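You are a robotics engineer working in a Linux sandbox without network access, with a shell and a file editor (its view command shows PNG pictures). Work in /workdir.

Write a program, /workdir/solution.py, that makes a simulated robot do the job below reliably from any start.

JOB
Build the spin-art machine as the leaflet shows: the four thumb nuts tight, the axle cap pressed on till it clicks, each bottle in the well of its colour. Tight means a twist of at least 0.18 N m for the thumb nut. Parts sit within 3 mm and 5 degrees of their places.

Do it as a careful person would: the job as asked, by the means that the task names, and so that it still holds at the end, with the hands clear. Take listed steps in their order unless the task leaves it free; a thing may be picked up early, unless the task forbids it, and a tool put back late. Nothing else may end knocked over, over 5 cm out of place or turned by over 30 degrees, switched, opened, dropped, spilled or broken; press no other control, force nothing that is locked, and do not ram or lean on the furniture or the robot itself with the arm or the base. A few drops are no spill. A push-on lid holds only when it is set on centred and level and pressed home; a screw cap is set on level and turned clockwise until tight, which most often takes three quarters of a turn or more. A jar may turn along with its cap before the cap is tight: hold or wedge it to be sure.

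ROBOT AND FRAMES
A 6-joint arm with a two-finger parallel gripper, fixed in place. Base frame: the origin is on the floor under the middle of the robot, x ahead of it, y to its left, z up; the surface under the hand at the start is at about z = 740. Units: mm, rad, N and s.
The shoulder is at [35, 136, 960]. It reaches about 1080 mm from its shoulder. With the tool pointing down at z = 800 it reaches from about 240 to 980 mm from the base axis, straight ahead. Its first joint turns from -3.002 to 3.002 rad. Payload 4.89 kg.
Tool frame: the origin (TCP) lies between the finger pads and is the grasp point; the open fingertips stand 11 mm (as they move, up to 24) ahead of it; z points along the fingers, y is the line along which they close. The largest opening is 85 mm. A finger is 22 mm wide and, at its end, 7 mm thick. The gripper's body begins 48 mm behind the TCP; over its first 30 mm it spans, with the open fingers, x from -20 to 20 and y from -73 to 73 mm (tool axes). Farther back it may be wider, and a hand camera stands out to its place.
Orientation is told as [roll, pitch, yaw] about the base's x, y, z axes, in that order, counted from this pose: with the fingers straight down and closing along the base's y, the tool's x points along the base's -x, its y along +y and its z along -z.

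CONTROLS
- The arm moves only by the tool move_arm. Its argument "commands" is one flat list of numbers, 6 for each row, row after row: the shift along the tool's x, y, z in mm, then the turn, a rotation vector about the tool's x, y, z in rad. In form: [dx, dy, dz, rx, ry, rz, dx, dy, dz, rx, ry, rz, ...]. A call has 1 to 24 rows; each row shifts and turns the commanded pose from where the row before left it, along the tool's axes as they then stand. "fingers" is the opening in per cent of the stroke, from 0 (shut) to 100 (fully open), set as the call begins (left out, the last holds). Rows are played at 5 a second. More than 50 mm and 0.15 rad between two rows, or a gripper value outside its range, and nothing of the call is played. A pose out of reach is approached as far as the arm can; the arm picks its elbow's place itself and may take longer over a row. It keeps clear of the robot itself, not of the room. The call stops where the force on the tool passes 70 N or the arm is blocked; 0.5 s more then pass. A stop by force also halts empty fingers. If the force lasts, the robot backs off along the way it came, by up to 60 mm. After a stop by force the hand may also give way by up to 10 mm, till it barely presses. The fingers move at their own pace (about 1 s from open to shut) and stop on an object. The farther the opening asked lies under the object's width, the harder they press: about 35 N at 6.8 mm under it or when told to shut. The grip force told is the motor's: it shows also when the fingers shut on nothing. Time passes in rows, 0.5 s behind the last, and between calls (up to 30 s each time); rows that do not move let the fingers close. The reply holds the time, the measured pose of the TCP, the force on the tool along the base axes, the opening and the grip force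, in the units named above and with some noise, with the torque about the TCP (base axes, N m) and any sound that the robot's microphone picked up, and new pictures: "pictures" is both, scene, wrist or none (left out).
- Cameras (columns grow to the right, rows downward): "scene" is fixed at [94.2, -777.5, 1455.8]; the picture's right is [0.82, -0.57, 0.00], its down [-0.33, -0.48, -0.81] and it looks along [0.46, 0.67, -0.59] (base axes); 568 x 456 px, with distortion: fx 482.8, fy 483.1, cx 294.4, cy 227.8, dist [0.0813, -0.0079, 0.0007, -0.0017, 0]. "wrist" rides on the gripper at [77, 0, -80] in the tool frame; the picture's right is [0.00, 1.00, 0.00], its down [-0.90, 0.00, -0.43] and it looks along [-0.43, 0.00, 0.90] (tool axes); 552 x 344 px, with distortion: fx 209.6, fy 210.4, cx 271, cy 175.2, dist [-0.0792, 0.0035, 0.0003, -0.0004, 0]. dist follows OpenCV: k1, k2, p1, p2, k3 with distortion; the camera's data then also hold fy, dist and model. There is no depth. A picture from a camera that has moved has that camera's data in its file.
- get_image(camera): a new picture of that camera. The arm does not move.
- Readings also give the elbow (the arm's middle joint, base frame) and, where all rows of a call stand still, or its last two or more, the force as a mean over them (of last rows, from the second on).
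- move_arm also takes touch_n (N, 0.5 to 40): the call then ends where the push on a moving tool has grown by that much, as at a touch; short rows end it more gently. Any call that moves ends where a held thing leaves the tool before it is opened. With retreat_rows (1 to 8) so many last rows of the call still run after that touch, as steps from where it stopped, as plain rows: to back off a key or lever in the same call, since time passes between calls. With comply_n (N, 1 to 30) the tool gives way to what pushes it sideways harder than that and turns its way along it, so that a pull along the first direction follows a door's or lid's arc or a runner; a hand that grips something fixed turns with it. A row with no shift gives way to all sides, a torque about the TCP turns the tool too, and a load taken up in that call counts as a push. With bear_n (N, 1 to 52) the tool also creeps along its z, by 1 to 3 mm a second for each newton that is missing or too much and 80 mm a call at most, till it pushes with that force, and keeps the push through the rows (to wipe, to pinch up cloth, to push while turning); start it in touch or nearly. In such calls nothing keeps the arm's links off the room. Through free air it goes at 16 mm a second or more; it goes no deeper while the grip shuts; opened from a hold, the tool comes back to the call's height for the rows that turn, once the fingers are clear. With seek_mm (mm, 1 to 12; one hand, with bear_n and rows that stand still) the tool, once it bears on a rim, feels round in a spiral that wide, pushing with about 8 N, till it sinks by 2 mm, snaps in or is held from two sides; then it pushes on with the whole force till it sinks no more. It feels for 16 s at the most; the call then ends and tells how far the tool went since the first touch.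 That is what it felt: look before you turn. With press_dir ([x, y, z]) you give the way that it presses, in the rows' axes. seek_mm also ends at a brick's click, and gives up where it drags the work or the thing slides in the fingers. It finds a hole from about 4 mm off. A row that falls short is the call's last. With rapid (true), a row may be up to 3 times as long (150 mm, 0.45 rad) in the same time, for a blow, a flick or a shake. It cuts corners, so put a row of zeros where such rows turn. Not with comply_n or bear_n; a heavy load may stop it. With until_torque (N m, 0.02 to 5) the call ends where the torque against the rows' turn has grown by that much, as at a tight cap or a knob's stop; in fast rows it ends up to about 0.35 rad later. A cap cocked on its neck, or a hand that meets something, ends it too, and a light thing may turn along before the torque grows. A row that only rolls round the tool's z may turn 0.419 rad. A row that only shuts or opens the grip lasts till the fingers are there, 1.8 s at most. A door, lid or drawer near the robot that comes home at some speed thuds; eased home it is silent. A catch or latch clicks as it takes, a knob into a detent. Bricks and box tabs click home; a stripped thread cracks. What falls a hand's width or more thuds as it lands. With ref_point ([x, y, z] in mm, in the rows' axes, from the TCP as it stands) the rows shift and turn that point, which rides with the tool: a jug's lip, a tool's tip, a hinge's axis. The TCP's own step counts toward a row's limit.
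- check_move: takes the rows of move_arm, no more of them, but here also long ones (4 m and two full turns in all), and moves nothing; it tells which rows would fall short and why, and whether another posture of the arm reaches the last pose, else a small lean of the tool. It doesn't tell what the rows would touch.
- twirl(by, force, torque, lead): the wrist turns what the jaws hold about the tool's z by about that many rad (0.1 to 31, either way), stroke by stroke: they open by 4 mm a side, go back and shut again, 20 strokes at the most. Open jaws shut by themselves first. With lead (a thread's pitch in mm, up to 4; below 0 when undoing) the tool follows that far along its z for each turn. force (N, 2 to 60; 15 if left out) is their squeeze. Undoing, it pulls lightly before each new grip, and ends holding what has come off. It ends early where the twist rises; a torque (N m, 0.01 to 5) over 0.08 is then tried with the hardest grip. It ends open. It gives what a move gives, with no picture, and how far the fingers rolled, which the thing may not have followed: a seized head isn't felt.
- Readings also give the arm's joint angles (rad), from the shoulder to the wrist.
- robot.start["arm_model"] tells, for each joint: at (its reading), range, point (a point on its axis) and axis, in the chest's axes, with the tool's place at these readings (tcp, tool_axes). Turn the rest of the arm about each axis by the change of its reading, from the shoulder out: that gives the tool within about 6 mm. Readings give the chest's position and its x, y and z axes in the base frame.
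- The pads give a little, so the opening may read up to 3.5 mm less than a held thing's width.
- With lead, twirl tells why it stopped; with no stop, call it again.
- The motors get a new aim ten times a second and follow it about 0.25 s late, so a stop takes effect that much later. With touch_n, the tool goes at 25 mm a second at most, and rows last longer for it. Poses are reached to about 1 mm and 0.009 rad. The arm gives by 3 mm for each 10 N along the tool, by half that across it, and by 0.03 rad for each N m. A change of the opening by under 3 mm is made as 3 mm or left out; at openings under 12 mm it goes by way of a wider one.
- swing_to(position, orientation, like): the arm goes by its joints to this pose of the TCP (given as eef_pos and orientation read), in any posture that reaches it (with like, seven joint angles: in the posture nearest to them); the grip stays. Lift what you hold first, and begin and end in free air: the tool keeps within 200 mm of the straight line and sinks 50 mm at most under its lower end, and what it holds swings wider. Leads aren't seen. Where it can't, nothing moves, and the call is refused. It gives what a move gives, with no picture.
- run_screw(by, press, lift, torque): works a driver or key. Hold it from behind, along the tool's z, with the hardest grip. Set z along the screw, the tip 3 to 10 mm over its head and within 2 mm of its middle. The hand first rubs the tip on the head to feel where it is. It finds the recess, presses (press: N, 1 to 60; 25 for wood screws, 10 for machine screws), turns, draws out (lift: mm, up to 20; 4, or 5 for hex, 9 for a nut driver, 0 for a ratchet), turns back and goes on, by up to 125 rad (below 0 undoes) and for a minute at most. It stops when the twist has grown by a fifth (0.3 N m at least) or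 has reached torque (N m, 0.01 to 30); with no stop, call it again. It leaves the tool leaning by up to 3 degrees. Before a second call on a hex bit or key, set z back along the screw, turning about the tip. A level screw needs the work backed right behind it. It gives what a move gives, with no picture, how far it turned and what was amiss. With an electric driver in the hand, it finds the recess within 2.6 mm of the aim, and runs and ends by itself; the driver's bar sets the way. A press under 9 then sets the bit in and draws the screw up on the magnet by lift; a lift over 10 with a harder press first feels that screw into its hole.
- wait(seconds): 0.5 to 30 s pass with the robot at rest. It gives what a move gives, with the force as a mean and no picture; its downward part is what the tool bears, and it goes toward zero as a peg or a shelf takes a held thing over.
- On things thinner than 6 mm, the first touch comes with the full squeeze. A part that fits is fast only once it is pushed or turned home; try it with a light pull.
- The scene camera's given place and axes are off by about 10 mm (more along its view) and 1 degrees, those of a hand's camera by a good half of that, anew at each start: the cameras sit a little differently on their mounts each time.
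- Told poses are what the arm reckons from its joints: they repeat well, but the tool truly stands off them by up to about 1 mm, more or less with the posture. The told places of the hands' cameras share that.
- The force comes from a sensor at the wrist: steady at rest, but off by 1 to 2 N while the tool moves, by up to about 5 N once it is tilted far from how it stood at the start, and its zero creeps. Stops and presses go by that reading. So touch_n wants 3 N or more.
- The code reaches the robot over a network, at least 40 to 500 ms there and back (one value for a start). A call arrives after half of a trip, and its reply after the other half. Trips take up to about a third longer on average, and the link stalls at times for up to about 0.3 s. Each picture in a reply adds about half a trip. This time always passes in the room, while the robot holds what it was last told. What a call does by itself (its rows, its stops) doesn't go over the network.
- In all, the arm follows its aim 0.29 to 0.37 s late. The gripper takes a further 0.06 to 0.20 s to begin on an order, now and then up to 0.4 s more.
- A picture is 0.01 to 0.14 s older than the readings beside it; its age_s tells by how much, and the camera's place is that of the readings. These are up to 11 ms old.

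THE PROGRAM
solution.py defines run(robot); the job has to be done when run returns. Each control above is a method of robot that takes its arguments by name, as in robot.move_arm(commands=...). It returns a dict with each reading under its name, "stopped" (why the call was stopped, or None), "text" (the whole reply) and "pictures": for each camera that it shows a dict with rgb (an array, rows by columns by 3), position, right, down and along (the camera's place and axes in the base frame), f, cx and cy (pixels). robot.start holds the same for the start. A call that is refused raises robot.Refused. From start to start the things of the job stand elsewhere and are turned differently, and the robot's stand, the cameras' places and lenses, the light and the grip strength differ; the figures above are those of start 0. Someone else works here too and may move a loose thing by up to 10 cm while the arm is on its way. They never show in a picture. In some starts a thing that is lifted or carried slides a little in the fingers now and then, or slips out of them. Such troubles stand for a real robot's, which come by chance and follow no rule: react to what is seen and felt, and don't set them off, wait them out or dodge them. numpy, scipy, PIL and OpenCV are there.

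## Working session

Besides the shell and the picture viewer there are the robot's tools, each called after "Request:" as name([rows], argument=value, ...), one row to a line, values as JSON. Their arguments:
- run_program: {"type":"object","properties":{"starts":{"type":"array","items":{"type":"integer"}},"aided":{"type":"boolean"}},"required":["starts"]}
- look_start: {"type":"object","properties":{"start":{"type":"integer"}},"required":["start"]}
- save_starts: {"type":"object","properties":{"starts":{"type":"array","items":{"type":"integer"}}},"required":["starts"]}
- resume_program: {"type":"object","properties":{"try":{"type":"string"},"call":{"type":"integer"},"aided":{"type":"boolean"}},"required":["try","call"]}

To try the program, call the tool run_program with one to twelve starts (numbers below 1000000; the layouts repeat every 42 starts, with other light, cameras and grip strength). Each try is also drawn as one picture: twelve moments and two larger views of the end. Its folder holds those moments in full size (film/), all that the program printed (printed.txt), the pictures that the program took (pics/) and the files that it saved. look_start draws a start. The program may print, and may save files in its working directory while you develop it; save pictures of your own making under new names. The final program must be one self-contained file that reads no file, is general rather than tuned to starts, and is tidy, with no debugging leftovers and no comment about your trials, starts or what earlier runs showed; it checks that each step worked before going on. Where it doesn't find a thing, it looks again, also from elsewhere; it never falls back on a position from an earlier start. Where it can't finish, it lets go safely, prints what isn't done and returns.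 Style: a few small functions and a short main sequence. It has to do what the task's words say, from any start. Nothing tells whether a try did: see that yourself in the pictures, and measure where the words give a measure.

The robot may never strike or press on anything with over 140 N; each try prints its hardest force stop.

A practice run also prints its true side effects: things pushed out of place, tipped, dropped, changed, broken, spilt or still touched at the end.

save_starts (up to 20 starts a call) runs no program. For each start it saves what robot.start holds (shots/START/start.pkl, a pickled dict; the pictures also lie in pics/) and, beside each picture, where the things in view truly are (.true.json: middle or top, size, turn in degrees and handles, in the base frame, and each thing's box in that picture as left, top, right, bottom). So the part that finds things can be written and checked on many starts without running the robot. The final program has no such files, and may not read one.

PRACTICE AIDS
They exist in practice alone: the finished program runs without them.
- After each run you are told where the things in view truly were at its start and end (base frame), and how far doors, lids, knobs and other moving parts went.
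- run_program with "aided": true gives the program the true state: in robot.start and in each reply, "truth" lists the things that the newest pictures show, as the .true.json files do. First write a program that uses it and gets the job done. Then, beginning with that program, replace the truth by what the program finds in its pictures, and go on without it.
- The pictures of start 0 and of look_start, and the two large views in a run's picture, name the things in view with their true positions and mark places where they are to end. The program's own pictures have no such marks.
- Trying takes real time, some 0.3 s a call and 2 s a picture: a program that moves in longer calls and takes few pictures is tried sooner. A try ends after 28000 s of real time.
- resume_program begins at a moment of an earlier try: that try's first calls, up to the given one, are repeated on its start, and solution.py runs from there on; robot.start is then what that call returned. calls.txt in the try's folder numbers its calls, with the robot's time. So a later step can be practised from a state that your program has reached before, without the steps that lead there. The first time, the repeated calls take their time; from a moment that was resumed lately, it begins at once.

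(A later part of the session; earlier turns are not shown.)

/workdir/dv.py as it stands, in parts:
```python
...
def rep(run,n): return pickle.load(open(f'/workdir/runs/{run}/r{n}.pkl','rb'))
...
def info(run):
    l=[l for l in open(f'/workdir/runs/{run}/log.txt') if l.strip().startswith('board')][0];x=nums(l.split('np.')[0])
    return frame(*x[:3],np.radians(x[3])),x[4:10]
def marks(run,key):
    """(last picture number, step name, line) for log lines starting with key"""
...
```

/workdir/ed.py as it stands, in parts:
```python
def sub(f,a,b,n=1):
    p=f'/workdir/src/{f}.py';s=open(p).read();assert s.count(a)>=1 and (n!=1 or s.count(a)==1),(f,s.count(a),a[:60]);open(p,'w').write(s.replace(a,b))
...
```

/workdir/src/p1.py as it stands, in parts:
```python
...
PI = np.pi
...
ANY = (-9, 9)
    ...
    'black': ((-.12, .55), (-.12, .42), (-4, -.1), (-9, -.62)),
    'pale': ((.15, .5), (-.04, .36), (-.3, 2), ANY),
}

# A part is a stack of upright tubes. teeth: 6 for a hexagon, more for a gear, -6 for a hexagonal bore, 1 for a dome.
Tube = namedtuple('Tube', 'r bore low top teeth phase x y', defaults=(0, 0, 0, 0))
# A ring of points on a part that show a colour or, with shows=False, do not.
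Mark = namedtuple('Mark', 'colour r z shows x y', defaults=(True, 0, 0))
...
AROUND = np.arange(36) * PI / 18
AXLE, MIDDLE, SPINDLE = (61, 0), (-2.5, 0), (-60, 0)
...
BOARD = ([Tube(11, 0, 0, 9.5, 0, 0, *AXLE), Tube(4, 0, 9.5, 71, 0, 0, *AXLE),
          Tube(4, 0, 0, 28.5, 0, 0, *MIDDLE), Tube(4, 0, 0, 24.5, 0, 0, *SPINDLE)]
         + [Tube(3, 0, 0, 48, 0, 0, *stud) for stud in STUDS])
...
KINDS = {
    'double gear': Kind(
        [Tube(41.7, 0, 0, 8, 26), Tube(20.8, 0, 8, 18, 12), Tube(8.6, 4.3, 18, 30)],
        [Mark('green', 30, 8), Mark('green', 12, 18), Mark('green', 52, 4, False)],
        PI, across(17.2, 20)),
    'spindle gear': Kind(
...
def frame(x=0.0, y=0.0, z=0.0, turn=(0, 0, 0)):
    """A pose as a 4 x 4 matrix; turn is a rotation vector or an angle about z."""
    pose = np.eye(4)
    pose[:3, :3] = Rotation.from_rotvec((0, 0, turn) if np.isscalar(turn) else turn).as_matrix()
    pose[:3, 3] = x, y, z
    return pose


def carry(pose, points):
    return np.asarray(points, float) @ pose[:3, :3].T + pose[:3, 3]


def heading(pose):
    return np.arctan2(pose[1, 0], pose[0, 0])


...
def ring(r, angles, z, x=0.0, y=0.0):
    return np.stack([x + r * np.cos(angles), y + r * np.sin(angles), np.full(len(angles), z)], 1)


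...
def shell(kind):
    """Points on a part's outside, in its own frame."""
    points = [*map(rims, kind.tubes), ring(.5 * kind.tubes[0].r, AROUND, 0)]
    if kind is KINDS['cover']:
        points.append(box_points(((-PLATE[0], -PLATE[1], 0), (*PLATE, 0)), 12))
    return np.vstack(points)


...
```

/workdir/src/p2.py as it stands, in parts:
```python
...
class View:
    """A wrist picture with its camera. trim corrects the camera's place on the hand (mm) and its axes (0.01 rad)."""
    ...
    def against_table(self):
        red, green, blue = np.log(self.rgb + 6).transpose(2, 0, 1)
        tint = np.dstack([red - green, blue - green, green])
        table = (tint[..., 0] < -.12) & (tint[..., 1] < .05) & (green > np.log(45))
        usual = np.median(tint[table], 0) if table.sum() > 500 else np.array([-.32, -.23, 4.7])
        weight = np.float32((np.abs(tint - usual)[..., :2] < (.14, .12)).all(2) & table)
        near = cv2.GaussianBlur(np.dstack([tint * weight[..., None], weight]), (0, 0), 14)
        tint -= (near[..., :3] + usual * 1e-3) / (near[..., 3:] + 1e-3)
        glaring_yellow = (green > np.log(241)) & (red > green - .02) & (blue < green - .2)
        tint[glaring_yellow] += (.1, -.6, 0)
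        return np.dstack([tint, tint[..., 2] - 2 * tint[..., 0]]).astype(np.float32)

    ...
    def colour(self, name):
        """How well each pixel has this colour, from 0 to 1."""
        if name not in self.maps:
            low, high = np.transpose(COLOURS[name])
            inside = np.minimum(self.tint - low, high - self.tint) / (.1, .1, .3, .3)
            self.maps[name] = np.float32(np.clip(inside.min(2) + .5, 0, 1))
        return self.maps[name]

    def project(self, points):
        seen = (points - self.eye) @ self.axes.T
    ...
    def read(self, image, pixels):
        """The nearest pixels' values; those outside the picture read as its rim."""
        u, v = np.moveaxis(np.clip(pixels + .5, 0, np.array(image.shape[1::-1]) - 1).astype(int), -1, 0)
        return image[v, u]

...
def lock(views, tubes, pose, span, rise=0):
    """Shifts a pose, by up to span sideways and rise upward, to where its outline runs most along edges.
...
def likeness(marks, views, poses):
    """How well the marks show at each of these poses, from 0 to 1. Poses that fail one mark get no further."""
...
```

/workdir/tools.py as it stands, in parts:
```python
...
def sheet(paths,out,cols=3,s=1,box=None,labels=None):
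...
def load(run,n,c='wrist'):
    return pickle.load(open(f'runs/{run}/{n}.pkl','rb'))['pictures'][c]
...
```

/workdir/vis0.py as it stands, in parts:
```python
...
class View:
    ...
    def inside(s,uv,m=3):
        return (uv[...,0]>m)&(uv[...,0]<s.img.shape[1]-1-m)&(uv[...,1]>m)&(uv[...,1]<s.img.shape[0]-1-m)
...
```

```bash
cd /workdir; cat o33.py | head -60; cat tools.py; python - <<'E'
import cv2,numpy as np
ims=[cv2.resize(cv2.imread(f'shots/{s}/pics/000_scene.png'),None,fx=.55,fy=.55,interpolation=cv2.INTER_AREA) for s in range(5000,5020)]
cv2.imwrite('v/a.png',np.vstack([np.hstack(ims[i:i+5]) for i in range(0,20,5)]))
E
```

```text
from dv import *
ims=[]
for s in (0,14,3,22):
    st=pickle.load(open(f'shots/{s}/start.pkl','rb'));p=st['pictures']['scene'];T=tool_pose(st)
    R=np.array([p['right'],p['down'],p['along']]);K=np.array([[p['f'],0,p['cx']],[0,p['fy'],p['cy']],[0,0,1]])
    pr=lambda P:cv2.projectPoints((P-p['position'])@R.T,np.zeros(3),np.zeros(3),K,np.array(p['dist'],float))[0][:,0]
    c=pr(carry(T,[(0,0,-130)]))[0];k=5;w=480
    M=np.float32([[k,0,w/2-c[0]*k],[0,k,w*.7-c[1]*k]])
    im=cv2.warpAffine(p['rgb'][:,:,::-1].astype(np.float32),M,(w,int(w*1.4)),flags=cv2.INTER_CUBIC);im=np.uint8(255*np.clip(im/220,0,1)**.55)
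    ims.append(im.copy())
    for P,col in zip(Room.points(T,85),((0,0,255),(0,255,255),(255,255,0))):
        for u in pr(P)[::3]: cv2.circle(im,tuple(np.int32(M@np.r_[u,1])),1,col,-1)
    ims.append(im)
sheet(ims,'v/a.png',4)
import cv2, numpy as np, pickle, json, glob, os
def up(path, out, s=3, box=None):
    im=cv2.imread(path)
    if box: im=im[box[1]:box[3], box[0]:box[2]]
    cv2.imwrite(out, cv2.resize(im,None,fx=s,fy=s,interpolation=cv2.INTER_CUBIC))
def sheet(paths,out,cols=3,s=1,box=None,labels=None):
    ims=[]
    for i,p in enumerate(paths):
        im=cv2.imread(p) if isinstance(p,str) else p
        if box: im=im[box[1]:box[3], box[0]:box[2]]
        im=cv2.resize(im,None,fx=s,fy=s,interpolation=cv2.INTER_CUBIC)
        t=labels[i] if labels else (p[-30:] if isinstance(p,str) else str(i))
        cv2.putText(im,t,(3,14),0,0.45,(0,0,0),3);cv2.putText(im,t,(3,14),0,0.45,(255,255,255),1)
        ims.append(im)
    h=max(i.shape[0] for i in ims);w=max(i.shape[1] for i in ims)
    rows=(len(ims)+cols-1)//cols
    o=np.zeros((rows*h,cols*w,3),np.uint8)
    for i,im in enumerate(ims):
        o[i//cols*h:i//cols*h+im.shape[0], i%cols*w:i%cols*w+im.shape[1]]=im
    cv2.imwrite(out,o)
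def load(run,n,c='wrist'):
    return pickle.load(open(f'runs/{run}/{n}.pkl','rb'))['pictures'][c]
def bgr(p): return p['rgb'][:,:,::-1].copy()
```

View /workdir/v/a.png

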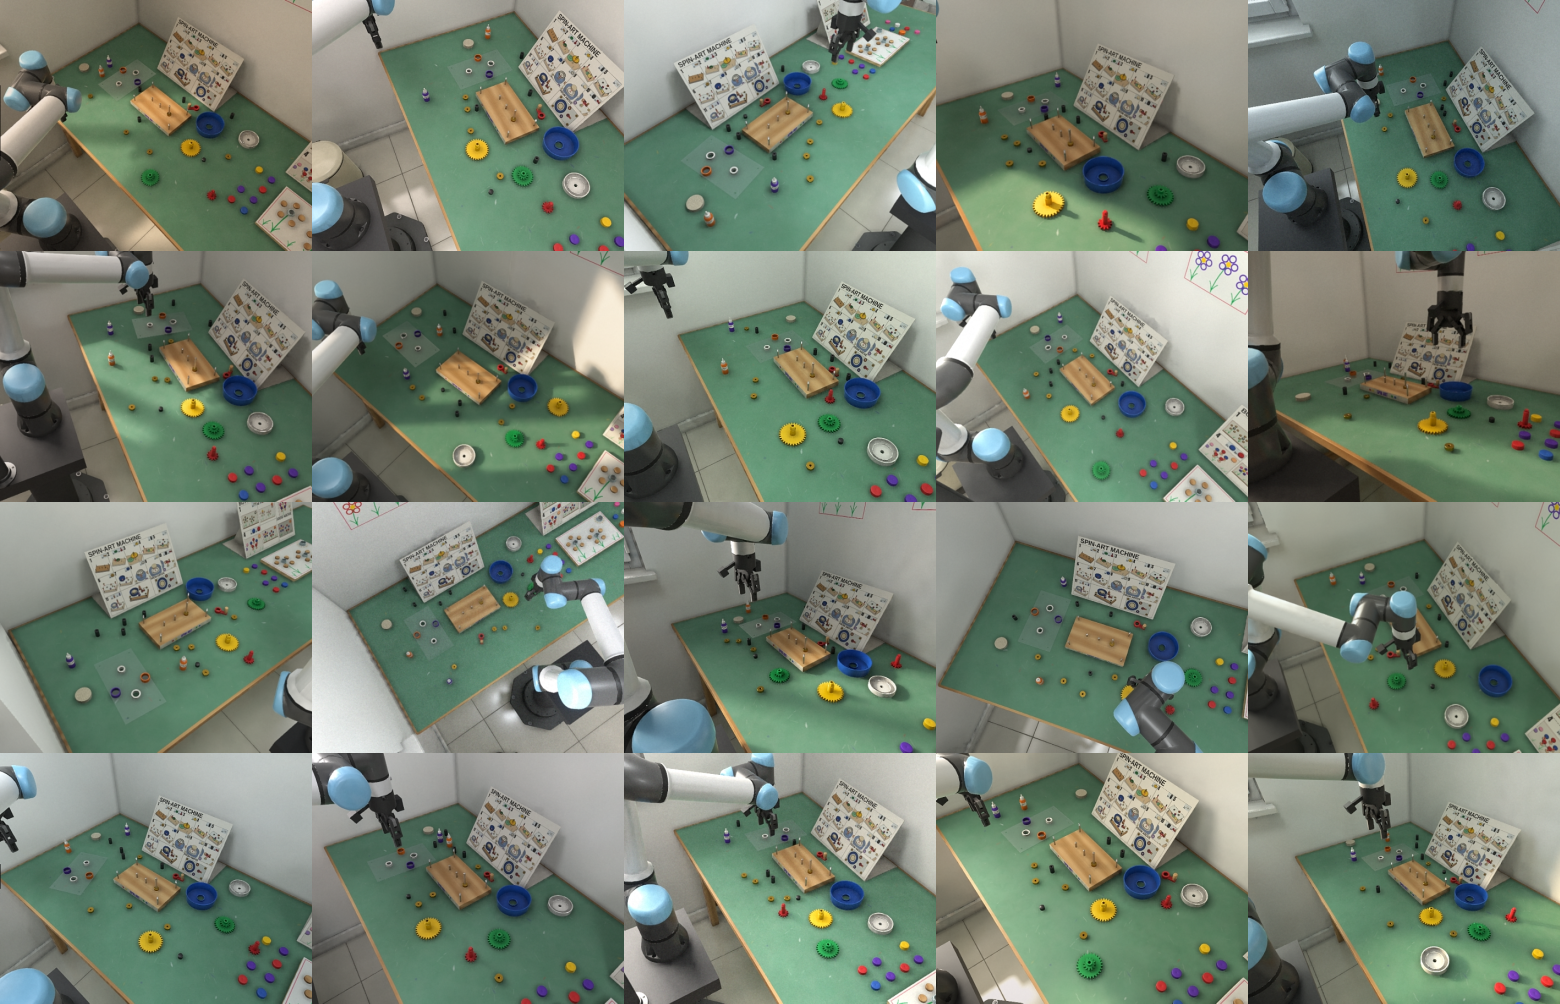

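Request:
save_starts(starts=[5020,5021,5022,5023,5024,5025,5026,5027,5028,5029,5030,5031,5032,5033,5034,5035,5036,5037,5038,5039])

```text
shots/5020: start.pkl, pics/000_scene.true.json, pics/000_wrist.true.json
shots/5021: start.pkl, pics/000_scene.true.json, pics/000_wrist.true.json
shots/5022: start.pkl, pics/000_scene.true.json, pics/000_wrist.true.json
shots/5023: start.pkl, pics/000_scene.true.json, pics/000_wrist.true.json
shots/5024: start.pkl, pics/000_scene.true.json, pics/000_wrist.true.json
shots/5025: start.pkl, pics/000_scene.true.json, pics/000_wrist.true.json
shots/5026: start.pkl, pics/000_scene.true.json, pics/000_wrist.true.json
shots/5027: start.pkl, pics/000_scene.true.json, pics/000_wrist.true.json
shots/5028: start.pkl, pics/000_scene.true.json, pics/000_wrist.true.json
shots/5029: start.pkl, pics/000_scene.true.json, pics/000_wrist.true.json
shots/5030: start.pkl, pics/000_scene.true.json, pics/000_wrist.true.json
shots/5031: start.pkl, pics/000_scene.true.json, pics/000_wrist.true.json
shots/5032: start.pkl, pics/000_scene.true.json, pics/000_wrist.true.json
shots/5033: start.pkl, pics/000_scene.true.json, pics/000_wrist.true.json
shots/5034: start.pkl, pics/000_scene.true.json, pics/000_wrist.true.json
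shots/5035: start.pkl, pics/000_scene.true.json, pics/000_wrist.true.json
shots/5036: start.pkl, pics/000_scene.true.json, pics/000_wrist.true.json
shots/5037: start.pkl, pics/000_scene.true.json, pics/000_wrist.true.json
shots/5038: start.pkl, pics/000_scene.true.json, pics/000_wrist.true.json
shots/5039: start.pkl, pics/000_scene.true.json, pics/000_wrist.true.json
```

Request:
save_starts(starts=[5040,5041,5042,5043,5044,5045,5046,5047,5048,5049,5050,5051,5052,5053,5054,5055,5056,5057,5058,5059])

```text
shots/5040: start.pkl, pics/000_scene.true.json, pics/000_wrist.true.json
shots/5041: start.pkl, pics/000_scene.true.json, pics/000_wrist.true.json
shots/5042: start.pkl, pics/000_scene.true.json, pics/000_wrist.true.json
shots/5043: start.pkl, pics/000_scene.true.json, pics/000_wrist.true.json
shots/5044: start.pkl, pics/000_scene.true.json, pics/000_wrist.true.json
shots/5045: start.pkl, pics/000_scene.true.json, pics/000_wrist.true.json
shots/5046: start.pkl, pics/000_scene.true.json, pics/000_wrist.true.json
shots/5047: start.pkl, pics/000_scene.true.json, pics/000_wrist.true.json
shots/5048: start.pkl, pics/000_scene.true.json, pics/000_wrist.true.json
shots/5049: start.pkl, pics/000_scene.true.json, pics/000_wrist.true.json
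shots/5050: start.pkl, pics/000_scene.true.json, pics/000_wrist.true.json
shots/5051: start.pkl, pics/000_scene.true.json, pics/000_wrist.true.json
shots/5052: start.pkl, pics/000_scene.true.json, pics/000_wrist.true.json
shots/5053: start.pkl, pics/000_scene.true.json, pics/000_wrist.true.json
shots/5054: start.pkl, pics/000_scene.true.json, pics/000_wrist.true.json
shots/5055: start.pkl, pics/000_scene.true.json, pics/000_wrist.true.json
shots/5056: start.pkl, pics/000_scene.true.json, pics/000_wrist.true.json
shots/5057: start.pkl, pics/000_scene.true.json, pics/000_wrist.true.json
shots/5058: start.pkl, pics/000_scene.true.json, pics/000_wrist.true.json
shots/5059: start.pkl, pics/000_scene.true.json, pics/000_wrist.true.json
```

Request:
save_starts(starts=[5060,5061,5062,5063,5064,5065,5066,5067,5068,5069,5070,5071,5072,5073,5074,5075,5076,5077,5078,5079])

```text
shots/5060: start.pkl, pics/000_scene.true.json, pics/000_wrist.true.json
shots/5061: start.pkl, pics/000_scene.true.json, pics/000_wrist.true.json
shots/5062: start.pkl, pics/000_scene.true.json, pics/000_wrist.true.json
shots/5063: start.pkl, pics/000_scene.true.json, pics/000_wrist.true.json
shots/5064: start.pkl, pics/000_scene.true.json, pics/000_wrist.true.json
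shots/5065: start.pkl, pics/000_scene.true.json, pics/000_wrist.true.json
shots/5066: start.pkl, pics/000_scene.true.json, pics/000_wrist.true.json
shots/5067: start.pkl, pics/000_scene.true.json, pics/000_wrist.true.json
shots/5068: start.pkl, pics/000_scene.true.json, pics/000_wrist.true.json
shots/5069: start.pkl, pics/000_scene.true.json, pics/000_wrist.true.json
shots/5070: start.pkl, pics/000_scene.true.json, pics/000_wrist.true.json
shots/5071: start.pkl, pics/000_scene.true.json, pics/000_wrist.true.json
shots/5072: start.pkl, pics/000_scene.true.json, pics/000_wrist.true.json
shots/5073: start.pkl, pics/000_scene.true.json, pics/000_wrist.true.json
shots/5074: start.pkl, pics/000_scene.true.json, pics/000_wrist.true.json
shots/5075: start.pkl, pics/000_scene.true.json, pics/000_wrist.true.json
shots/5076: start.pkl, pics/000_scene.true.json, pics/000_wrist.true.json
shots/5077: start.pkl, pics/000_scene.true.json, pics/000_wrist.true.json
shots/5078: start.pkl, pics/000_scene.true.json, pics/000_wrist.true.json
shots/5079: start.pkl, pics/000_scene.true.json, pics/000_wrist.true.json
```

Request:
save_starts(starts=[5080,5081,5082,5083,5084,5085,5086,5087,5088,5089,5090,5091,5092,5093,5094,5095,5096,5097,5098,5099])

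```text
shots/5080: start.pkl, pics/000_scene.true.json, pics/000_wrist.true.json
shots/5081: start.pkl, pics/000_scene.true.json, pics/000_wrist.true.json
shots/5082: start.pkl, pics/000_scene.true.json, pics/000_wrist.true.json
shots/5083: start.pkl, pics/000_scene.true.json, pics/000_wrist.true.json
shots/5084: start.pkl, pics/000_scene.true.json, pics/000_wrist.true.json
shots/5085: start.pkl, pics/000_scene.true.json, pics/000_wrist.true.json
shots/5086: start.pkl, pics/000_scene.true.json, pics/000_wrist.true.json
shots/5087: start.pkl, pics/000_scene.true.json, pics/000_wrist.true.json
shots/5088: start.pkl, pics/000_scene.true.json, pics/000_wrist.true.json
shots/5089: start.pkl, pics/000_scene.true.json, pics/000_wrist.true.json
shots/5090: start.pkl, pics/000_scene.true.json, pics/000_wrist.true.json
shots/5091: start.pkl, pics/000_scene.true.json, pics/000_wrist.true.json
shots/5092: start.pkl, pics/000_scene.true.json, pics/000_wrist.true.json
shots/5093: start.pkl, pics/000_scene.true.json, pics/000_wrist.true.json
shots/5094: start.pkl, pics/000_scene.true.json, pics/000_wrist.true.json
shots/5095: start.pkl, pics/000_scene.true.json, pics/000_wrist.true.json
shots/5096: start.pkl, pics/000_scene.true.json, pics/000_wrist.true.json
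shots/5097: start.pkl, pics/000_scene.true.json, pics/000_wrist.true.json
shots/5098: start.pkl, pics/000_scene.true.json, pics/000_wrist.true.json
shots/5099: start.pkl, pics/000_scene.true.json, pics/000_wrist.true.json
```

Request:
save_starts(starts=[5100,5101,5102,5103,5104,5105,5106,5107,5108,5109,5110,5111,5112,5113,5114,5115,5116,5117,5118,5119])

```text
shots/5100: start.pkl, pics/000_scene.true.json, pics/000_wrist.true.json
shots/5101: start.pkl, pics/000_scene.true.json, pics/000_wrist.true.json
shots/5102: start.pkl, pics/000_scene.true.json, pics/000_wrist.true.json
shots/5103: start.pkl, pics/000_scene.true.json, pics/000_wrist.true.json
shots/5104: start.pkl, pics/000_scene.true.json, pics/000_wrist.true.json
shots/5105: start.pkl, pics/000_scene.true.json, pics/000_wrist.true.json
shots/5106: start.pkl, pics/000_scene.true.json, pics/000_wrist.true.json
shots/5107: start.pkl, pics/000_scene.true.json, pics/000_wrist.true.json
shots/5108: start.pkl, pics/000_scene.true.json, pics/000_wrist.true.json
shots/5109: start.pkl, pics/000_scene.true.json, pics/000_wrist.true.json
shots/5110: start.pkl, pics/000_scene.true.json, pics/000_wrist.true.json
shots/5111: start.pkl, pics/000_scene.true.json, pics/000_wrist.true.json
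shots/5112: start.pkl, pics/000_scene.true.json, pics/000_wrist.true.json
shots/5113: start.pkl, pics/000_scene.true.json, pics/000_wrist.true.json
shots/5114: start.pkl, pics/000_scene.true.json, pics/000_wrist.true.json
shots/5115: start.pkl, pics/000_scene.true.json, pics/000_wrist.true.json
shots/5116: start.pkl, pics/000_scene.true.json, pics/000_wrist.true.json
shots/5117: start.pkl, pics/000_scene.true.json, pics/000_wrist.true.json
shots/5118: start.pkl, pics/000_scene.true.json, pics/000_wrist.true.json
shots/5119: start.pkl, pics/000_scene.true.json, pics/000_wrist.true.json
```

Request:
save_starts(starts=[5120,5121,5122,5123,5124,5125,5126,5127,5128,5129,5130,5131,5132,5133,5134,5135,5136,5137,5138,5139])

```text
shots/5120: start.pkl, pics/000_scene.true.json, pics/000_wrist.true.json
shots/5121: start.pkl, pics/000_scene.true.json, pics/000_wrist.true.json
shots/5122: start.pkl, pics/000_scene.true.json, pics/000_wrist.true.json
shots/5123: start.pkl, pics/000_scene.true.json, pics/000_wrist.true.json
shots/5124: start.pkl, pics/000_scene.true.json, pics/000_wrist.true.json
shots/5125: start.pkl, pics/000_scene.true.json, pics/000_wrist.true.json
shots/5126: start.pkl, pics/000_scene.true.json, pics/000_wrist.true.json
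shots/5127: start.pkl, pics/000_scene.true.json, pics/000_wrist.true.json
shots/5128: start.pkl, pics/000_scene.true.json, pics/000_wrist.true.json
shots/5129: start.pkl, pics/000_scene.true.json, pics/000_wrist.true.json
shots/5130: start.pkl, pics/000_scene.true.json, pics/000_wrist.true.json
shots/5131: start.pkl, pics/000_scene.true.json, pics/000_wrist.true.json
shots/5132: start.pkl, pics/000_scene.true.json, pics/000_wrist.true.json
shots/5133: start.pkl, pics/000_scene.true.json, pics/000_wrist.true.json
shots/5134: start.pkl, pics/000_scene.true.json, pics/000_wrist.true.json
shots/5135: start.pkl, pics/000_scene.true.json, pics/000_wrist.true.json
shots/5136: start.pkl, pics/000_scene.true.json, pics/000_wrist.true.json
shots/5137: start.pkl, pics/000_scene.true.json, pics/000_wrist.true.json
shots/5138: start.pkl, pics/000_scene.true.json, pics/000_wrist.true.json
shots/5139: start.pkl, pics/000_scene.true.json, pics/000_wrist.true.json
```

Request:
save_starts(starts=[5140,5141,5142,5143,5144,5145,5146,5147,5148,5149,5150,5151,5152,5153,5154,5155,5156,5157,5158,5159])

```text
shots/5140: start.pkl, pics/000_scene.true.json, pics/000_wrist.true.json
shots/5141: start.pkl, pics/000_scene.true.json, pics/000_wrist.true.json
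shots/5142: start.pkl, pics/000_scene.true.json, pics/000_wrist.true.json
shots/5143: start.pkl, pics/000_scene.true.json, pics/000_wrist.true.json
shots/5144: start.pkl, pics/000_scene.true.json, pics/000_wrist.true.json
shots/5145: start.pkl, pics/000_scene.true.json, pics/000_wrist.true.json
shots/5146: start.pkl, pics/000_scene.true.json, pics/000_wrist.true.json
shots/5147: start.pkl, pics/000_scene.true.json, pics/000_wrist.true.json
shots/5148: start.pkl, pics/000_scene.true.json, pics/000_wrist.true.json
shots/5149: start.pkl, pics/000_scene.true.json, pics/000_wrist.true.json
shots/5150: start.pkl, pics/000_scene.true.json, pics/000_wrist.true.json
shots/5151: start.pkl, pics/000_scene.true.json, pics/000_wrist.true.json
shots/5152: start.pkl, pics/000_scene.true.json, pics/000_wrist.true.json
shots/5153: start.pkl, pics/000_scene.true.json, pics/000_wrist.true.json
shots/5154: start.pkl, pics/000_scene.true.json, pics/000_wrist.true.json
shots/5155: start.pkl, pics/000_scene.true.json, pics/000_wrist.true.json
shots/5156: start.pkl, pics/000_scene.true.json, pics/000_wrist.true.json
shots/5157: start.pkl, pics/000_scene.true.json, pics/000_wrist.true.json
shots/5158: start.pkl, pics/000_scene.true.json, pics/000_wrist.true.json
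shots/5159: start.pkl, pics/000_scene.true.json, pics/000_wrist.true.json
```

```bash
cd /workdir && cat o34.py | head -40; cat t5.py | head -40; python -c "
import json;d=json.load(open('shots/0/pics/000_wrist.true.json'));print([ (t['name'],t['centre'],t['yaw']) for t in d['things']])"
```

```text
from dv import *
box=box_points(((-57,-14,-125),(-38,14,-85)),99)
out=[]
for f in glob.glob('runs/01[1-6]*/log.txt'):
    for l in open(f):
        m=re.search(r'p=\[(.*?)\] o=\[(.*?)\] F=\[(.*?)\]',l)
        if m:
            T=tool_pose({'eef_pos':nums(m[1]),'orientation':nums(m[2])});out.append((carry(T,box)[:,2].min().round(1),f[5:-8],l.split()[0],np.degrees(stance(T)[4]).round(),m[3]))
for o in sorted(out)[:8]: print(o)
# triangulate the box corners from the pictures
ims=[]
for s in (0,3,22,1,2,4,5,6):
    st=pickle.load(open(f'shots/{s}/start.pkl','rb'));p=st['pictures']['scene'];T=tool_pose(st)
    R=np.array([p['right'],p['down'],p['along']]);K=np.array([[p['f'],0,p['cx']],[0,p['fy'],p['cy']],[0,0,1]])
    pr=lambda P:cv2.projectPoints((P-p['position'])@R.T,np.zeros(3),np.zeros(3),K,np.array(p['dist'],float))[0][:,0]
    c=pr(carry(T,[(0,0,-90)]))[0];k=200/np.linalg.norm(pr(carry(T,[(40,0,-90)]))[0]-c)*.5;w=440
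    M=np.float32([[k,0,w/2-c[0]*k],[0,k,w*.5-c[1]*k]])
    im=cv2.warpAffine(p['rgb'][:,:,::-1].astype(np.float32),M,(w,w),flags=cv2.INTER_CUBIC);im=np.uint8(255*np.clip(im/220,0,1)**.55)
    for P,col in ((box,(0,0,255)),(ring(37.5,AROUND,-135),(0,255,255)),(box_points(((-11,-50,11),(11,50,11)),99),(255,255,0))):
        for u in pr(carry(T,P)): cv2.circle(im,tuple(np.int32(M@np.r_[u,1])),2,col,-1)
    ims.append(im)
sheet(ims,'v/a.png',4)
from vis0 import *
from tools import *
import collections,warnings
warnings.simplefilter('ignore')
np.set_printoptions(precision=2,suppress=True,linewidth=200)
def truth(i):
    T={}
    for c in ['scene','wrist']:
        for t in json.load(open(f'shots/{i}/pics/000_{c}.true.json'))['things']: T[(t['name'],tuple(t['centre']))]=t
    return list(T.values())
def feats(img):
    im=cv2.GaussianBlur(img,(0,0),0.8)+6
    L=np.log(im);f=np.dstack([L[...,0]-L[...,1],L[...,2]-L[...,1],L[...,1]])
    g=(f[...,0]<-0.12)&(f[...,1]<0.05)&(im[...,1]>45)
    m=np.median(f[g],0)
    g&=(abs(f[...,0]-m[0])<0.14)&(abs(f[...,1]-m[1])<0.12)
    w=g.astype(np.float32)
    loc=(cv2.GaussianBlur(f*w[...,None],(0,0),14)+m*1e-3)/(cv2.GaussianBlur(w,(0,0),14)[...,None]+1e-3)
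    return f-loc,m
if __name__=='__main__':
  S=collections.defaultdict(list);FX={}
  for i in range(12):
    run=f'008_start{i}';xy=eval(open(f'runs/{run}/printed.txt').readline())[0]
    pics=[load(run,f'c{k}') for k in range(5)]+[load(run,f's{k}') for k in range(6)]
    x,r=calibrate(pics,xy,z=768);FX[i]=x
    for p in pics:
        v=View(p,x);f,m=feats(v.img);S['table_abs'].append(m[None])
        def add(n,P):
            uv=v.project(np.array(P,float));ok=v.inside(uv,6)&((uv[:,1]<200))
            if ok.all(): S[n].append(v.sample(uv,f))
        a=np.arange(8)*np.pi/4
        ring=lambda c,r,z:np.c_[c[0]+r*np.cos(a),c[1]+r*np.sin(a),np.full(8,740+z)]
        add('wood',ring(x[6:8]+[0,30],45,28))
        for t in truth(i):
            c=t['centre'];n=t['name']
            for nn,r,z in {'spindle gear':[('spindle',10,8),('spindle',2,40)],'double gear':[('green',28,8)],'crank gear':[('yellow',28,8)],'spacer':[('spacer_top',6,32),('spacer_side',3,14)],'splash guard':[('blue',40,5)],'turntable':[('turn',20,8),('turn_rim',44.5,20)],'round canvas':[('canvas',18,16)],'thumb nut':[('nut',8,13)],'dropper bottle':[('bottle',4,10)],'gear cover':[('cover',25,4)]}.get(n,[]):
                add(nn,ring(c,r,z))
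            if n=='gear cover':
                R=rz(np.radians(t['yaw']))[:2,:2]
                add('purple',ring(c[:2]+R@[21,-59.5],15.5,20));add('orange',ring(c[:2]+R@[21,59.5],15.5,20));add('ring',ring(c[:2]+R@[61,0],14.5,13))
[('spindle gear', [382.0, -232.0, 769.0], -68.0), ('double gear', [394.0, -378.0, 755.0], -108.0), ('crank gear', [534.0, -203.0, 765.0], -80.0), ('spacer', [492.0, 166.0, 756.0], -46.0), ('spacer', [725.0, 175.0, 756.0], -25.0), ('spacer', [444.0, 40.0, 756.0], -56.0), ('spacer', [738.0, 129.0, 756.0], 51.0), ('gear cover', [628.0, 320.0, 750.0], 0.0), ('splash guard', [708.0, -229.0, 760.0], -91.0), ('turntable', [740.0, -416.0, 750.0], -172.0), ('round canvas', [391.0, 486.0, 748.0], 91.0), ('crank', [737.0, -92.0, 760.0], -84.0), ('dropper bottle', [821.0, 474.0, 780.0], -117.0), ('dropper bottle', [353.0, 352.0, 780.0], 142.0), ('thumb nut', [395.0, 143.0, 746.0], -64.0), ('thumb nut', [453.0, -13.0, 746.0], -129.0)]
```

```bash
cd /workdir && cat > o43.py <<'E'
# colour marks of all parts at their true places, over many lightings
from dv import *
import os
NAMES={'spindle gear':['spindle gear'],'double gear':['double gear'],'crank gear':['crank gear'],'spacer':['spacer'],'gear cover':['cover'],'splash guard':['splash guard'],'turntable':['turntable'],'round canvas':['canvas'],'crank':['crank'],'dropper bottle':['purple bottle','orange bottle'],'thumb nut':['thumb nut']}
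def cases(s):
    st=pickle.load(open(f'shots/{s}/start.pkl','rb'));v=View(st,np.zeros(6))
    for t in json.load(open(f'shots/{s}/pics/000_wrist.true.json'))['things']:
        if t['name'] not in NAMES: continue
        best=None
        for name in NAMES[t['name']]:
            k=KINDS[name];x,y=t['centre'][:2]
            pose=frame(x,y,740,np.radians(t['yaw']))
            if name=='crank': pose=pose@frame(-14.5)
            uv=v.project(carry(pose,shell(k)[:-1] if name!='cover' else np.vstack([*map(rims,k.tubes)])))
            pad=np.vstack([uv+d for d in ((6,0),(-6,0),(0,6),(0,-6))])
            if v.read(v.free,pad).mean()<.99: break
            if (v.eye[2]-740)/np.linalg.norm(v.eye-pose[:3,3])<.62: break
            sh=np.stack(np.meshgrid(*[np.arange(-12,12.1,1.5)]*2,[0]),-1).reshape(-1,3)
            P=np.tile(pose,(len(sh),1,1));P[:,:3,3]+=sh
            L=likeness(k.marks,[v],P)
            if best is None or L.max()>best[0]:
                p=frame(*P[L>=.95*L.max(),:3,3].mean(0),heading(pose)) if L.max()>0 else pose
                best=(L.max(),name,p)
        if best: yield v,best
if __name__=='__main__':
    starts=sorted(map(int,os.listdir('shots')));res=[]
    for s in starts:
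        for v,(L,name,p) in cases(s): res.append((s,name,L,p))
    pickle.dump(res,open('like.pkl','wb'))
    for name in KINDS:
        a=sorted((round(float(r[2]),2),r[0]) for r in res if r[1]==name)
        if a: print(name,len(a),'median',a[len(a)//2][0],a[:9])
E
time python o43.py
```

```text
double gear 110 median 1.0 [(1.0, 1), (1.0, 2), (1.0, 6), (1.0, 7), (1.0, 8), (1.0, 9), (1.0, 11), (1.0, 12), (1.0, 13)]
spindle gear 105 median 0.99 [(0.95, 5096), (0.96, 5040), (0.97, 1), (0.97, 5), (0.97, 6), (0.97, 9), (0.97, 12), (0.97, 22), (0.97, 24)]
crank gear 136 median 1.0 [(0.55, 27), (0.76, 5072), (0.8, 5129), (0.85, 5133), (0.88, 31), (0.9, 26), (0.93, 5035), (0.94, 5136), (0.95, 5026)]
spacer 334 median 0.97 [(0.66, 5152), (0.72, 5078), (0.77, 5067), (0.78, 14), (0.78, 5134), (0.82, 5059), (0.83, 5068), (0.83, 5078), (0.84, 18)]
cover 65 median 0.97 [(0.71, 5042), (0.8, 5136), (0.86, 5031), (0.86, 5082), (0.87, 5078), (0.88, 5107), (0.9, 17), (0.9, 5047), (0.91, 5105)]
thumb nut 316 median 1.0 [(0.41, 5022), (0.56, 5002), (0.57, 5044), (0.59, 5074), (0.61, 5132), (0.68, 5044), (0.71, 5085), (0.71, 5089), (0.72, 5068)]
splash guard 41 median 1.0 [(0.93, 5011), (0.93, 5037), (0.93, 5077), (0.93, 5128), (0.95, 5125), (0.96, 5086), (0.96, 5088), (0.96, 5093), (0.98, 5133)]
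turntable 34 median 0.95 [(0.89, 5074), (0.9, 5010), (0.9, 5044), (0.9, 5065), (0.9, 5137), (0.92, 5019), (0.92, 5023), (0.93, 2), (0.93, 12)]
canvas 42 median 1.0 [(0.9, 5012), (0.91, 5125), (0.92, 5038), (0.92, 5041), (0.92, 5078), (0.92, 5092), (0.93, 5003), (0.94, 5127), (0.94, 5142)]
crank 64 median 0.97 [(0.81, 8), (0.83, 26), (0.83, 5010), (0.87, 42), (0.88, 5047), (0.9, 5105), (0.91, 5086), (0.92, 5151), (0.93, 14)]
purple bottle 82 median 0.85 [(0.0, 5075), (0.72, 5125), (0.73, 5046), (0.75, 14), (0.75, 5012), (0.8, 3), (0.8, 5079), (0.8, 5147), (0.8, 5148)]
orange bottle 62 median 0.85 [(0.62, 5023), (0.71, 5152), (0.72, 5046), (0.74, 5065), (0.75, 5079), (0.75, 5124), (0.76, 5089), (0.77, 5008), (0.79, 5049)]
real	0m34.559s
user	0m32.016s
sys	0m1.301s
```

```bash
cd /workdir && cat > o44.py <<'E'
from dv import *
res=pickle.load(open('like.pkl','rb'))
ims=[];lab=[]
for name,n in (('crank gear',6),('thumb nut',12),('spacer',5),('cover',2),('purple bottle',3),('orange bottle',4)):
    for s,_,L,p in sorted((r for r in res if r[1]==name),key=lambda r:r[2])[:n]:
        v=View(pickle.load(open(f'shots/{s}/start.pkl','rb')),np.zeros(6));k=KINDS[name]
        out=[]
        for m in k.marks:
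            uv=v.project(carry(p,ring(m.r,AROUND,m.z,m.x,m.y)))
            out.append(f"{m.colour[:3]}{'' if m.shows else '!'} {v.read(v.colour(m.colour),uv).mean():.2f}"+(f" {np.median(v.read(v.tint,uv),0)[:3]}" if m.shows else ''))
        print(s,name,round(L,2),*out,np.median(v.read(v.rgb,v.project(carry(p,ring(k.marks[0].r,AROUND,k.marks[0].z)))),0).round())
        c=v.project(carry(p,(0,0,10)));h=55 if name in('cover','crank gear') else 28
        M=np.float32([[90/h,0,90-c[0]*90/h],[0,90/h,90-c[1]*90/h]])
        ims.append(cv2.warpAffine(v.picture['rgb'][:,:,::-1],M,(180,180),flags=cv2.INTER_CUBIC));lab.append(f'{s} {L:.2f}')
sheet(ims,'v/a.png',8,labels=lab)
E
python o44.py
```

```text
27 crank gear 0.55 yel 0.40 [ 0.3  -0.44  0.23] yel 0.33 [ 0.28 -0.44  0.24] yel! 0.00 [224. 220. 107.]
5072 crank gear 0.76 yel 0.54 [ 0.33 -0.62  0.03] yel 0.75 [ 0.33 -0.66  0.03] yel! 0.00 [255. 255. 200.]
5129 crank gear 0.8 yel 0.56 [ 0.31 -0.52  0.28] yel 0.88 [ 0.34 -0.64  0.25] yel! 0.00 [227. 204.  89.]
5133 crank gear 0.85 yel 0.86 [ 0.36 -0.93  0.28] yel 0.53 [ 0.31 -0.51  0.25] yel! 0.00 [244. 237. 121.]
31 crank gear 0.88 yel 0.74 [ 0.32 -0.81  0.29] yel 0.85 [ 0.34 -0.87  0.27] yel! 0.00 [253. 247. 145.]
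26 crank gear 0.9 yel 0.71 [ 0.32 -0.83  0.31] yel 0.93 [ 0.36 -1.    0.29] yel! 0.00 [255. 228.  69.]
5022 thumb nut 0.41 bra 0.11 [ 0.28 -0.45 -0.21] bra! 0.00 [176. 163. 111.]
5002 thumb nut 0.56 bra 0.30 [ 0.25 -0.31 -0.05] bra! 0.00 [117. 144. 114.]
5044 thumb nut 0.57 bra 0.36 [ 0.19 -0.56 -0.52] bra! 0.21 [55. 66. 36.]
5074 thumb nut 0.59 bra 0.40 [ 0.25 -0.47 -0.32] bra! 0.19 [52. 70. 38.]
5132 thumb nut 0.61 bra 0.41 [ 0.26 -0.4  -0.26] bra! 0.22 [75. 97. 42.]
5044 thumb nut 0.68 bra 0.55 [ 0.38 -0.73 -0.49] bra! 0.19 [78. 70. 28.]
5089 thumb nut 0.71 bra 0.55 [ 0.43 -0.67 -0.39] bra! 0.17 [141. 129.  53.]
5085 thumb nut 0.71 bra 0.47 [ 0.35 -0.47 -0.25] bra! 0.00 [131. 115.  53.]
5068 thumb nut 0.72 bra 0.47 [ 0.36 -0.34 -0.05] bra! 0.00 [113. 117.  60.]
5051 thumb nut 0.77 bra 0.52 [ 0.38 -0.45 -0.37] bra! 0.00 [92. 79. 35.]
5051 thumb nut 0.79 bra 0.55 [ 0.38 -0.5  -0.23] bra! 0.00 [123. 103.  43.]
5075 thumb nut 0.79 bra 0.73 [ 0.54 -0.79 -0.34] bra! 0.17 [70. 56. 18.]
5152 spacer 0.66 bla 0.72 [ 0.29 -0.09 -0.68] bla 0.50 [ 0.29  0.13 -0.23] bla! 0.15 [63. 61. 41.]
5078 spacer 0.72 bla 0.38 [ 0.02  0.   -0.46] bla 1.00 [ 0.13  0.07 -0.92] bla! 0.11 [42. 58. 46.]
5067 spacer 0.77 bla 0.49 [ 0.07 -0.13 -1.53] bla 1.00 [ 0.25  0.11 -0.72] bla! 0.20 [6. 9. 5.]
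5134 spacer 0.78 bla 1.00 [ 0.14  0.02 -1.29] bla 0.51 [ 0.18  0.09 -0.34] bla! 0.15 [16. 19. 14.]
14 spacer 0.78 bla 0.64 [ 0.15 -0.06 -1.25] bla 0.63 [ 0.1   0.06 -0.52] bla! 0.11 [15. 18. 13.]
5042 cover 0.71 pur 0.79 [ 0.32  0.56 -0.46] ora 0.61 [ 0.63 -0.18 -0.25] pal 0.60 [0.17 0.06 0.08] pal 0.91 [0.21 0.09 0.27] [ 94. 118. 103.]
5136 cover 0.8 pur 0.93 [ 0.51  0.88 -1.23] ora 0.85 [ 0.7  -0.51 -0.31] pal 0.54 [0.16 0.13 0.26] pal 0.89 [0.19 0.12 0.22] [174. 203. 172.]
5075 purple bottle 0.0 pur 0.00 [ 0.38  0.02 -0.01] pur 0.00 [ 0.02  0.01 -0.04] pal 0.00 [ 1.   -0.73 -0.28] pur! 0.00 [103.  86.  76.]
5125 purple bottle 0.72 pur 0.56 [ 0.42  0.52 -0.24] pur 0.62 [ 0.33  0.68 -0.91] pal 1.00 [0.32 0.2  0.31] pur! 0.36 [54. 50. 72.]
5046 purple bottle 0.73 pur 0.56 [ 0.53  0.75 -0.44] pur 0.61 [ 0.39  0.8  -1.01] pal 1.00 [0.34 0.17 0.27] pur! 0.35 [ 80.  72. 135.]
5023 orange bottle 0.62 ora 0.48 [ 0.55 -0.13 -0.07] ora 0.25 [ 0.47  0.07 -0.04] pal 1.00 [0.29 0.12 0.36] ora! 0.09 [163. 122.  92.]
5152 orange bottle 0.71 ora 0.52 [ 0.66 -0.17 -0.03] ora 0.70 [ 0.87 -0.66 -0.51] pal 1.00 [0.35 0.14 0.27] ora! 0.33 [217. 137.  87.]
5046 orange bottle 0.72 ora 0.52 [ 0.64 -0.12  0.04] ora 0.67 [ 0.81 -0.57 -0.53] pal 1.00 [0.35 0.14 0.28] ora! 0.35 [151. 113.  82.]
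5065 orange bottle 0.74 ora 0.70 [ 0.72 -0.23 -0.09] ora 0.52 [ 0.64 -0.1  -0.52] pal 1.00 [0.3  0.14 0.42] ora! 0.14 [148. 105.  68.]
```

View /workdir/v/a.png

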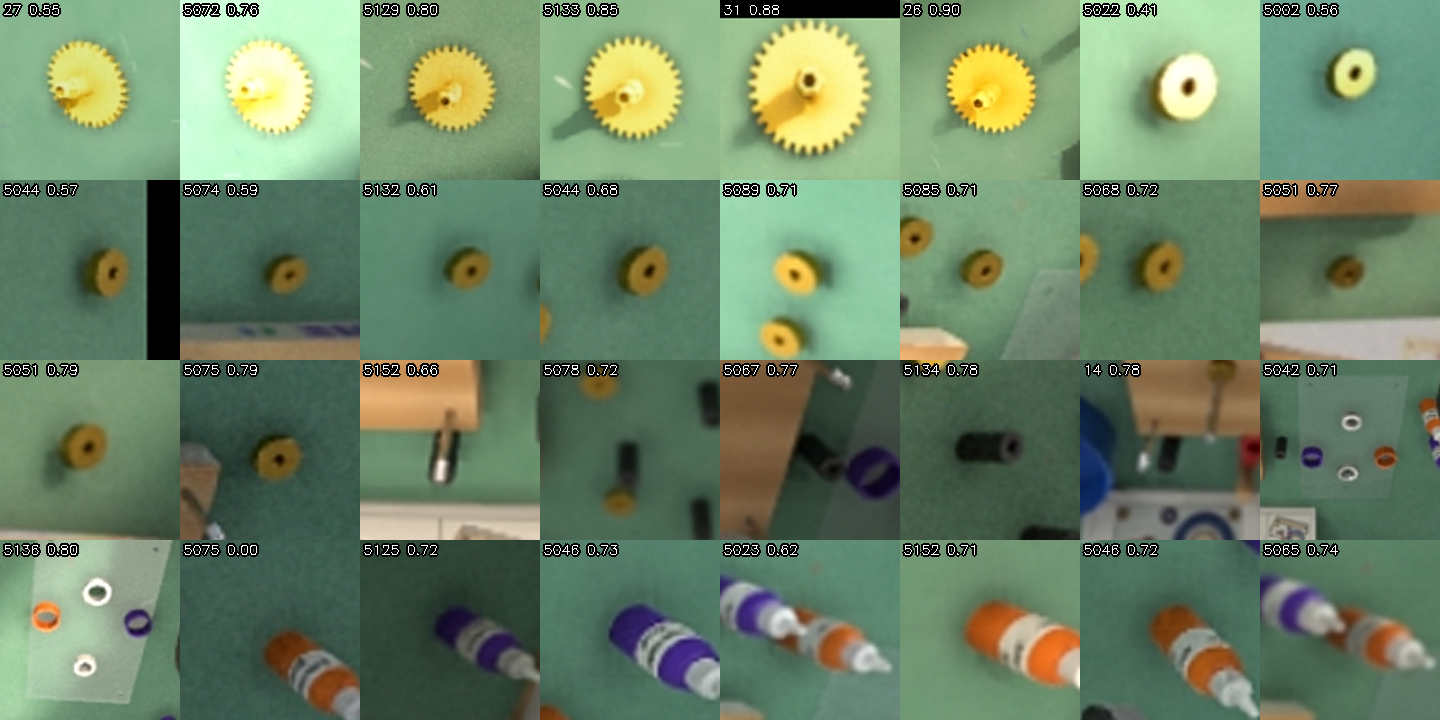

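```bash
cd /workdir && cp -r src src_old4 && cat ed.py && python - <<'E'
from ed import *
sub('p2',"""        glaring_yellow = (green > np.log(241)) & (red > green - .02) & (blue < green - .2)
        tint[glaring_yellow] += (.1, -.6, 0)
""","")
E
cat > o45.py <<'E'
from dv import *
res=pickle.load(open('like.pkl','rb'))
def show(tag,v,p,r,z):
    uv=v.project(carry(p,ring(r,AROUND,z)));print(tag,*np.percentile(v.read(v.tint,uv)[:,:3],[15,50,85],axis=0),np.median(v.read(v.rgb,uv),0).round())
for s,name,L,p in res:
    if (name=='crank gear' and L<.96):
        v=View(pickle.load(open(f'shots/{s}/start.pkl','rb')),np.zeros(6));show((s,name),v,p,33,8)
    if name=='thumb nut' and s in(5022,5002,5089) and L<.75:
        v=View(pickle.load(open(f'shots/{s}/start.pkl','rb')),np.zeros(6));p=lock([v],KINDS[name].tubes,p,8.4)[0];show((s,name),v,p,8,13)
for name,r,z in (('canvas',18,16),('turntable',20,8)):
    T=[]
    for s,n,L,p in res:
        if n==name:
            v=View(pickle.load(open(f'shots/{s}/start.pkl','rb')),np.zeros(6));T.append(np.median(v.read(v.tint,v.project(carry(p,ring(r,AROUND,z)))),0))
    print(name,np.percentile(T,[0,10,50,90,100],axis=0)[:,:3].T)
E
python o45.py; grep -l "crank gear is not" runs/016*/log.txt
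```

```text
def sub(f,a,b,n=1):
    p=f'/workdir/src/{f}.py';s=open(p).read();assert s.count(a)>=1 and (n!=1 or s.count(a)==1),(f,s.count(a),a[:60]);open(p,'w').write(s.replace(a,b))
def between(f,a,z,b):
    """replace from the start of a up to (not including) z"""
    p=f'/workdir/src/{f}.py';s=open(p).read();assert s.count(a)==1,(f,s.count(a),a);i=s.index(a);j=s.index(z,i+1) if z else len(s);open(p,'w').write(s[:i]+b+s[j:])
(26, 'crank gear') [ 0.3  -0.92  0.29] [ 0.31 -0.84  0.32] [ 0.33 -0.79  0.35] [255. 229.  70.]
(27, 'crank gear') [ 0.26 -0.51  0.21] [ 0.27 -0.4   0.24] [ 0.3  -0.33  0.25] [225. 226. 116.]
(31, 'crank gear') [ 0.21 -0.36  0.27] [ 0.22 -0.22  0.29] [ 0.26 -0.15  0.34] [253. 246. 145.]
(5002, 'thumb nut') [ 0.34 -0.43  0.39] [ 0.36 -0.3   0.41] [ 0.37 -0.23  0.42] [227. 235. 150.]
(5022, 'thumb nut') [0.23 0.   0.2 ] [0.23 0.14 0.23] [0.23 0.2  0.27] [255. 255. 223.]
(5026, 'crank gear') [ 0.23 -0.58  0.28] [ 0.24 -0.5   0.32] [ 0.29 -0.35  0.36] [254. 250. 133.]
(5035, 'crank gear') [ 0.31 -0.85  0.29] [ 0.37 -0.64  0.39] [ 0.47 -0.54  0.55] [254. 220.  85.]
(5070, 'crank gear') [ 0.3  -1.04  0.25] [ 0.38 -0.7   0.31] [ 0.47 -0.49  0.39] [244. 212.  73.]
(5072, 'crank gear') [ 0.22 -0.25  0.02] [0.23 0.03 0.03] [0.24 0.07 0.05] [255. 255. 212.]
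(5074, 'crank gear') [ 0.53 -1.34  0.22] [ 0.54 -1.27  0.32] [ 0.54 -1.15  0.37] [173. 143.  30.]
(5089, 'thumb nut') [ 0.51 -0.71  0.01] [ 0.53 -0.67  0.02] [ 0.55 -0.6   0.03] [244. 196.  78.]
(5114, 'crank gear') [ 0.22 -0.7   0.2 ] [ 0.23 -0.51  0.25] [ 0.29 -0.39  0.29] [255. 252. 112.]
(5129, 'crank gear') [ 0.29 -0.66  0.26] [ 0.31 -0.54  0.28] [ 0.34 -0.48  0.29] [228. 204.  86.]
(5133, 'crank gear') [ 0.25 -0.5   0.26] [ 0.27 -0.37  0.28] [ 0.32 -0.33  0.31] [244. 237. 120.]
(5136, 'crank gear') [ 0.23 -0.63  0.17] [ 0.24 -0.41  0.21] [ 0.26 -0.25  0.32] [255. 254. 130.]
canvas [[0.36 0.36 0.37 0.38 0.39]
 [0.04 0.04 0.06 0.07 0.08]
 [0.31 0.34 0.37 0.39 0.42]]
turntable [[0.23 0.3  0.34 0.35 0.35]
 [0.14 0.15 0.16 0.17 0.2 ]
 [0.28 0.33 0.44 0.48 0.55]]
runs/016_start12/log.txt
```

```bash
cd /workdir && python - <<'E'
from ed import *
sub('p1',"""    'pale': ((.15, .5), (-.04, .36), (-.3, 2), ANY),
}
""","""    'pale': ((.15, .5), (-.04, .36), (-.3, 2), ANY),
    'glare': ((.14, .36), (-4, .1), (-.05, 2), ANY),
}
# These colours fade to 'glare' where strong light drives the camera to its limit.
FADING = ('yellow', 'brass')
""")
sub('p2',"""            self.maps[name] = np.float32(np.clip(inside.min(2) + .5, 0, 1))
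""","""            self.maps[name] = np.float32(np.clip(inside.min(2) + .5, 0, 1))
            if name in FADING:
                self.maps[name] = np.minimum(self.maps[name] + self.colour('glare'), 1)
""")
E
python o43.py | grep -E "crank gear|nut"; cat > o46.py <<'E'
from dv import *
for f in sorted(glob.glob('runs/01[67]*/log.txt')):
    run=f.split('/')[1];board,trim=info(run)
    ns=[int(l[1:].split()[0]) for l in open(f) if l.startswith('#') and 'pictures' in l[:90]]
    end=[m[0] for m in marks(run,'board')][0];ns=[n for n in ns if n<=end][-5:]
    close=[View(rep(run,n),trim) for n in ns]
    col=[sum(view.read(view.colour('brass'), view.project(carry(pose, ring(8, AROUND, 9, *AXLE)))).sum() for view in close) for pose in (board, board @ frame(turn=PI))]
    print(run,np.round(col),[round(float(lock(close,BOARD[:2],pose,2.4)[1]),2) for pose in (board, board @ frame(turn=PI))])
E
python o46.py; ls runs/017_start20/state0.pkl; sed -n 1,40p o27.py
```

```text
crank gear 136 median 1.0 [(0.86, 5072), (0.91, 5074), (0.96, 18), (0.97, 5154), (0.98, 4), (0.98, 41), (0.98, 5012), (0.98, 5092), (0.98, 5149)]
thumb nut 316 median 1.0 [(0.57, 5044), (0.58, 5074), (0.61, 5132), (0.66, 5044), (0.71, 5089), (0.77, 5051), (0.78, 5075), (0.79, 12), (0.82, 5022)]
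016_start12 [146.   2.] [0.66, 0.11]
016_start13 [156.   1.] [0.6, 0.11]
016_start14 [158.   0.] [0.6, 0.17]
016_start15 [156.   2.] [0.58, 0.17]
016_start16 [160.   0.] [0.57, 0.16]
016_start17 [154.   1.] [0.64, 0.14]
016_start18 [153.   1.] [0.55, 0.14]
016_start19 [156.   1.] [0.63, 0.12]
017_start20 [156.   2.] [0.54, 0.15]
017_start21 [157.   1.] [0.65, 0.17]
017_start22 [156.   1.] [0.6, 0.12]
017_start23 [153.   1.] [0.58, 0.13]
017_start24 [153.   1.] [0.58, 0.14]
017_start25 [153.   2.] [0.61, 0.1]
017_start26 [155.   1.] [0.69, 0.17]
017_start27 [154.   1.] [0.64, 0.12]
017_start28 [157.   2.] [0.55, 0.11]
017_start29 [157.   2.] [0.57, 0.15]
runs/017_start20/state0.pkl
from dv import *
import collections
D=collections.defaultdict(list)
for run in sorted(glob.glob('runs/016_*')):
    run=run[5:];last=None
    for l in open(f'runs/{run}/log.txt'):
        t=l.strip()
        if t.startswith('====='): name=t[6:]
        if t.startswith('close'): last=nums(t)[-1];first=True
        if t.startswith('in hand') and first:
            x=nums(t);first=False;D[name].append(f'{last:.2f}>{x[-1]:.2f}({x[5]:.0f})')
for k,v in D.items(): print(k,' '.join(v))
D=collections.defaultdict(list)
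for run in sorted(glob.glob('runs/016_*')):
    for n,name,t in marks(run[5:],'after'): D[name].append(f'{nums(t)[-1]:.2f}')
print()
for k,v in D.items(): print(k,' '.join(v))
```

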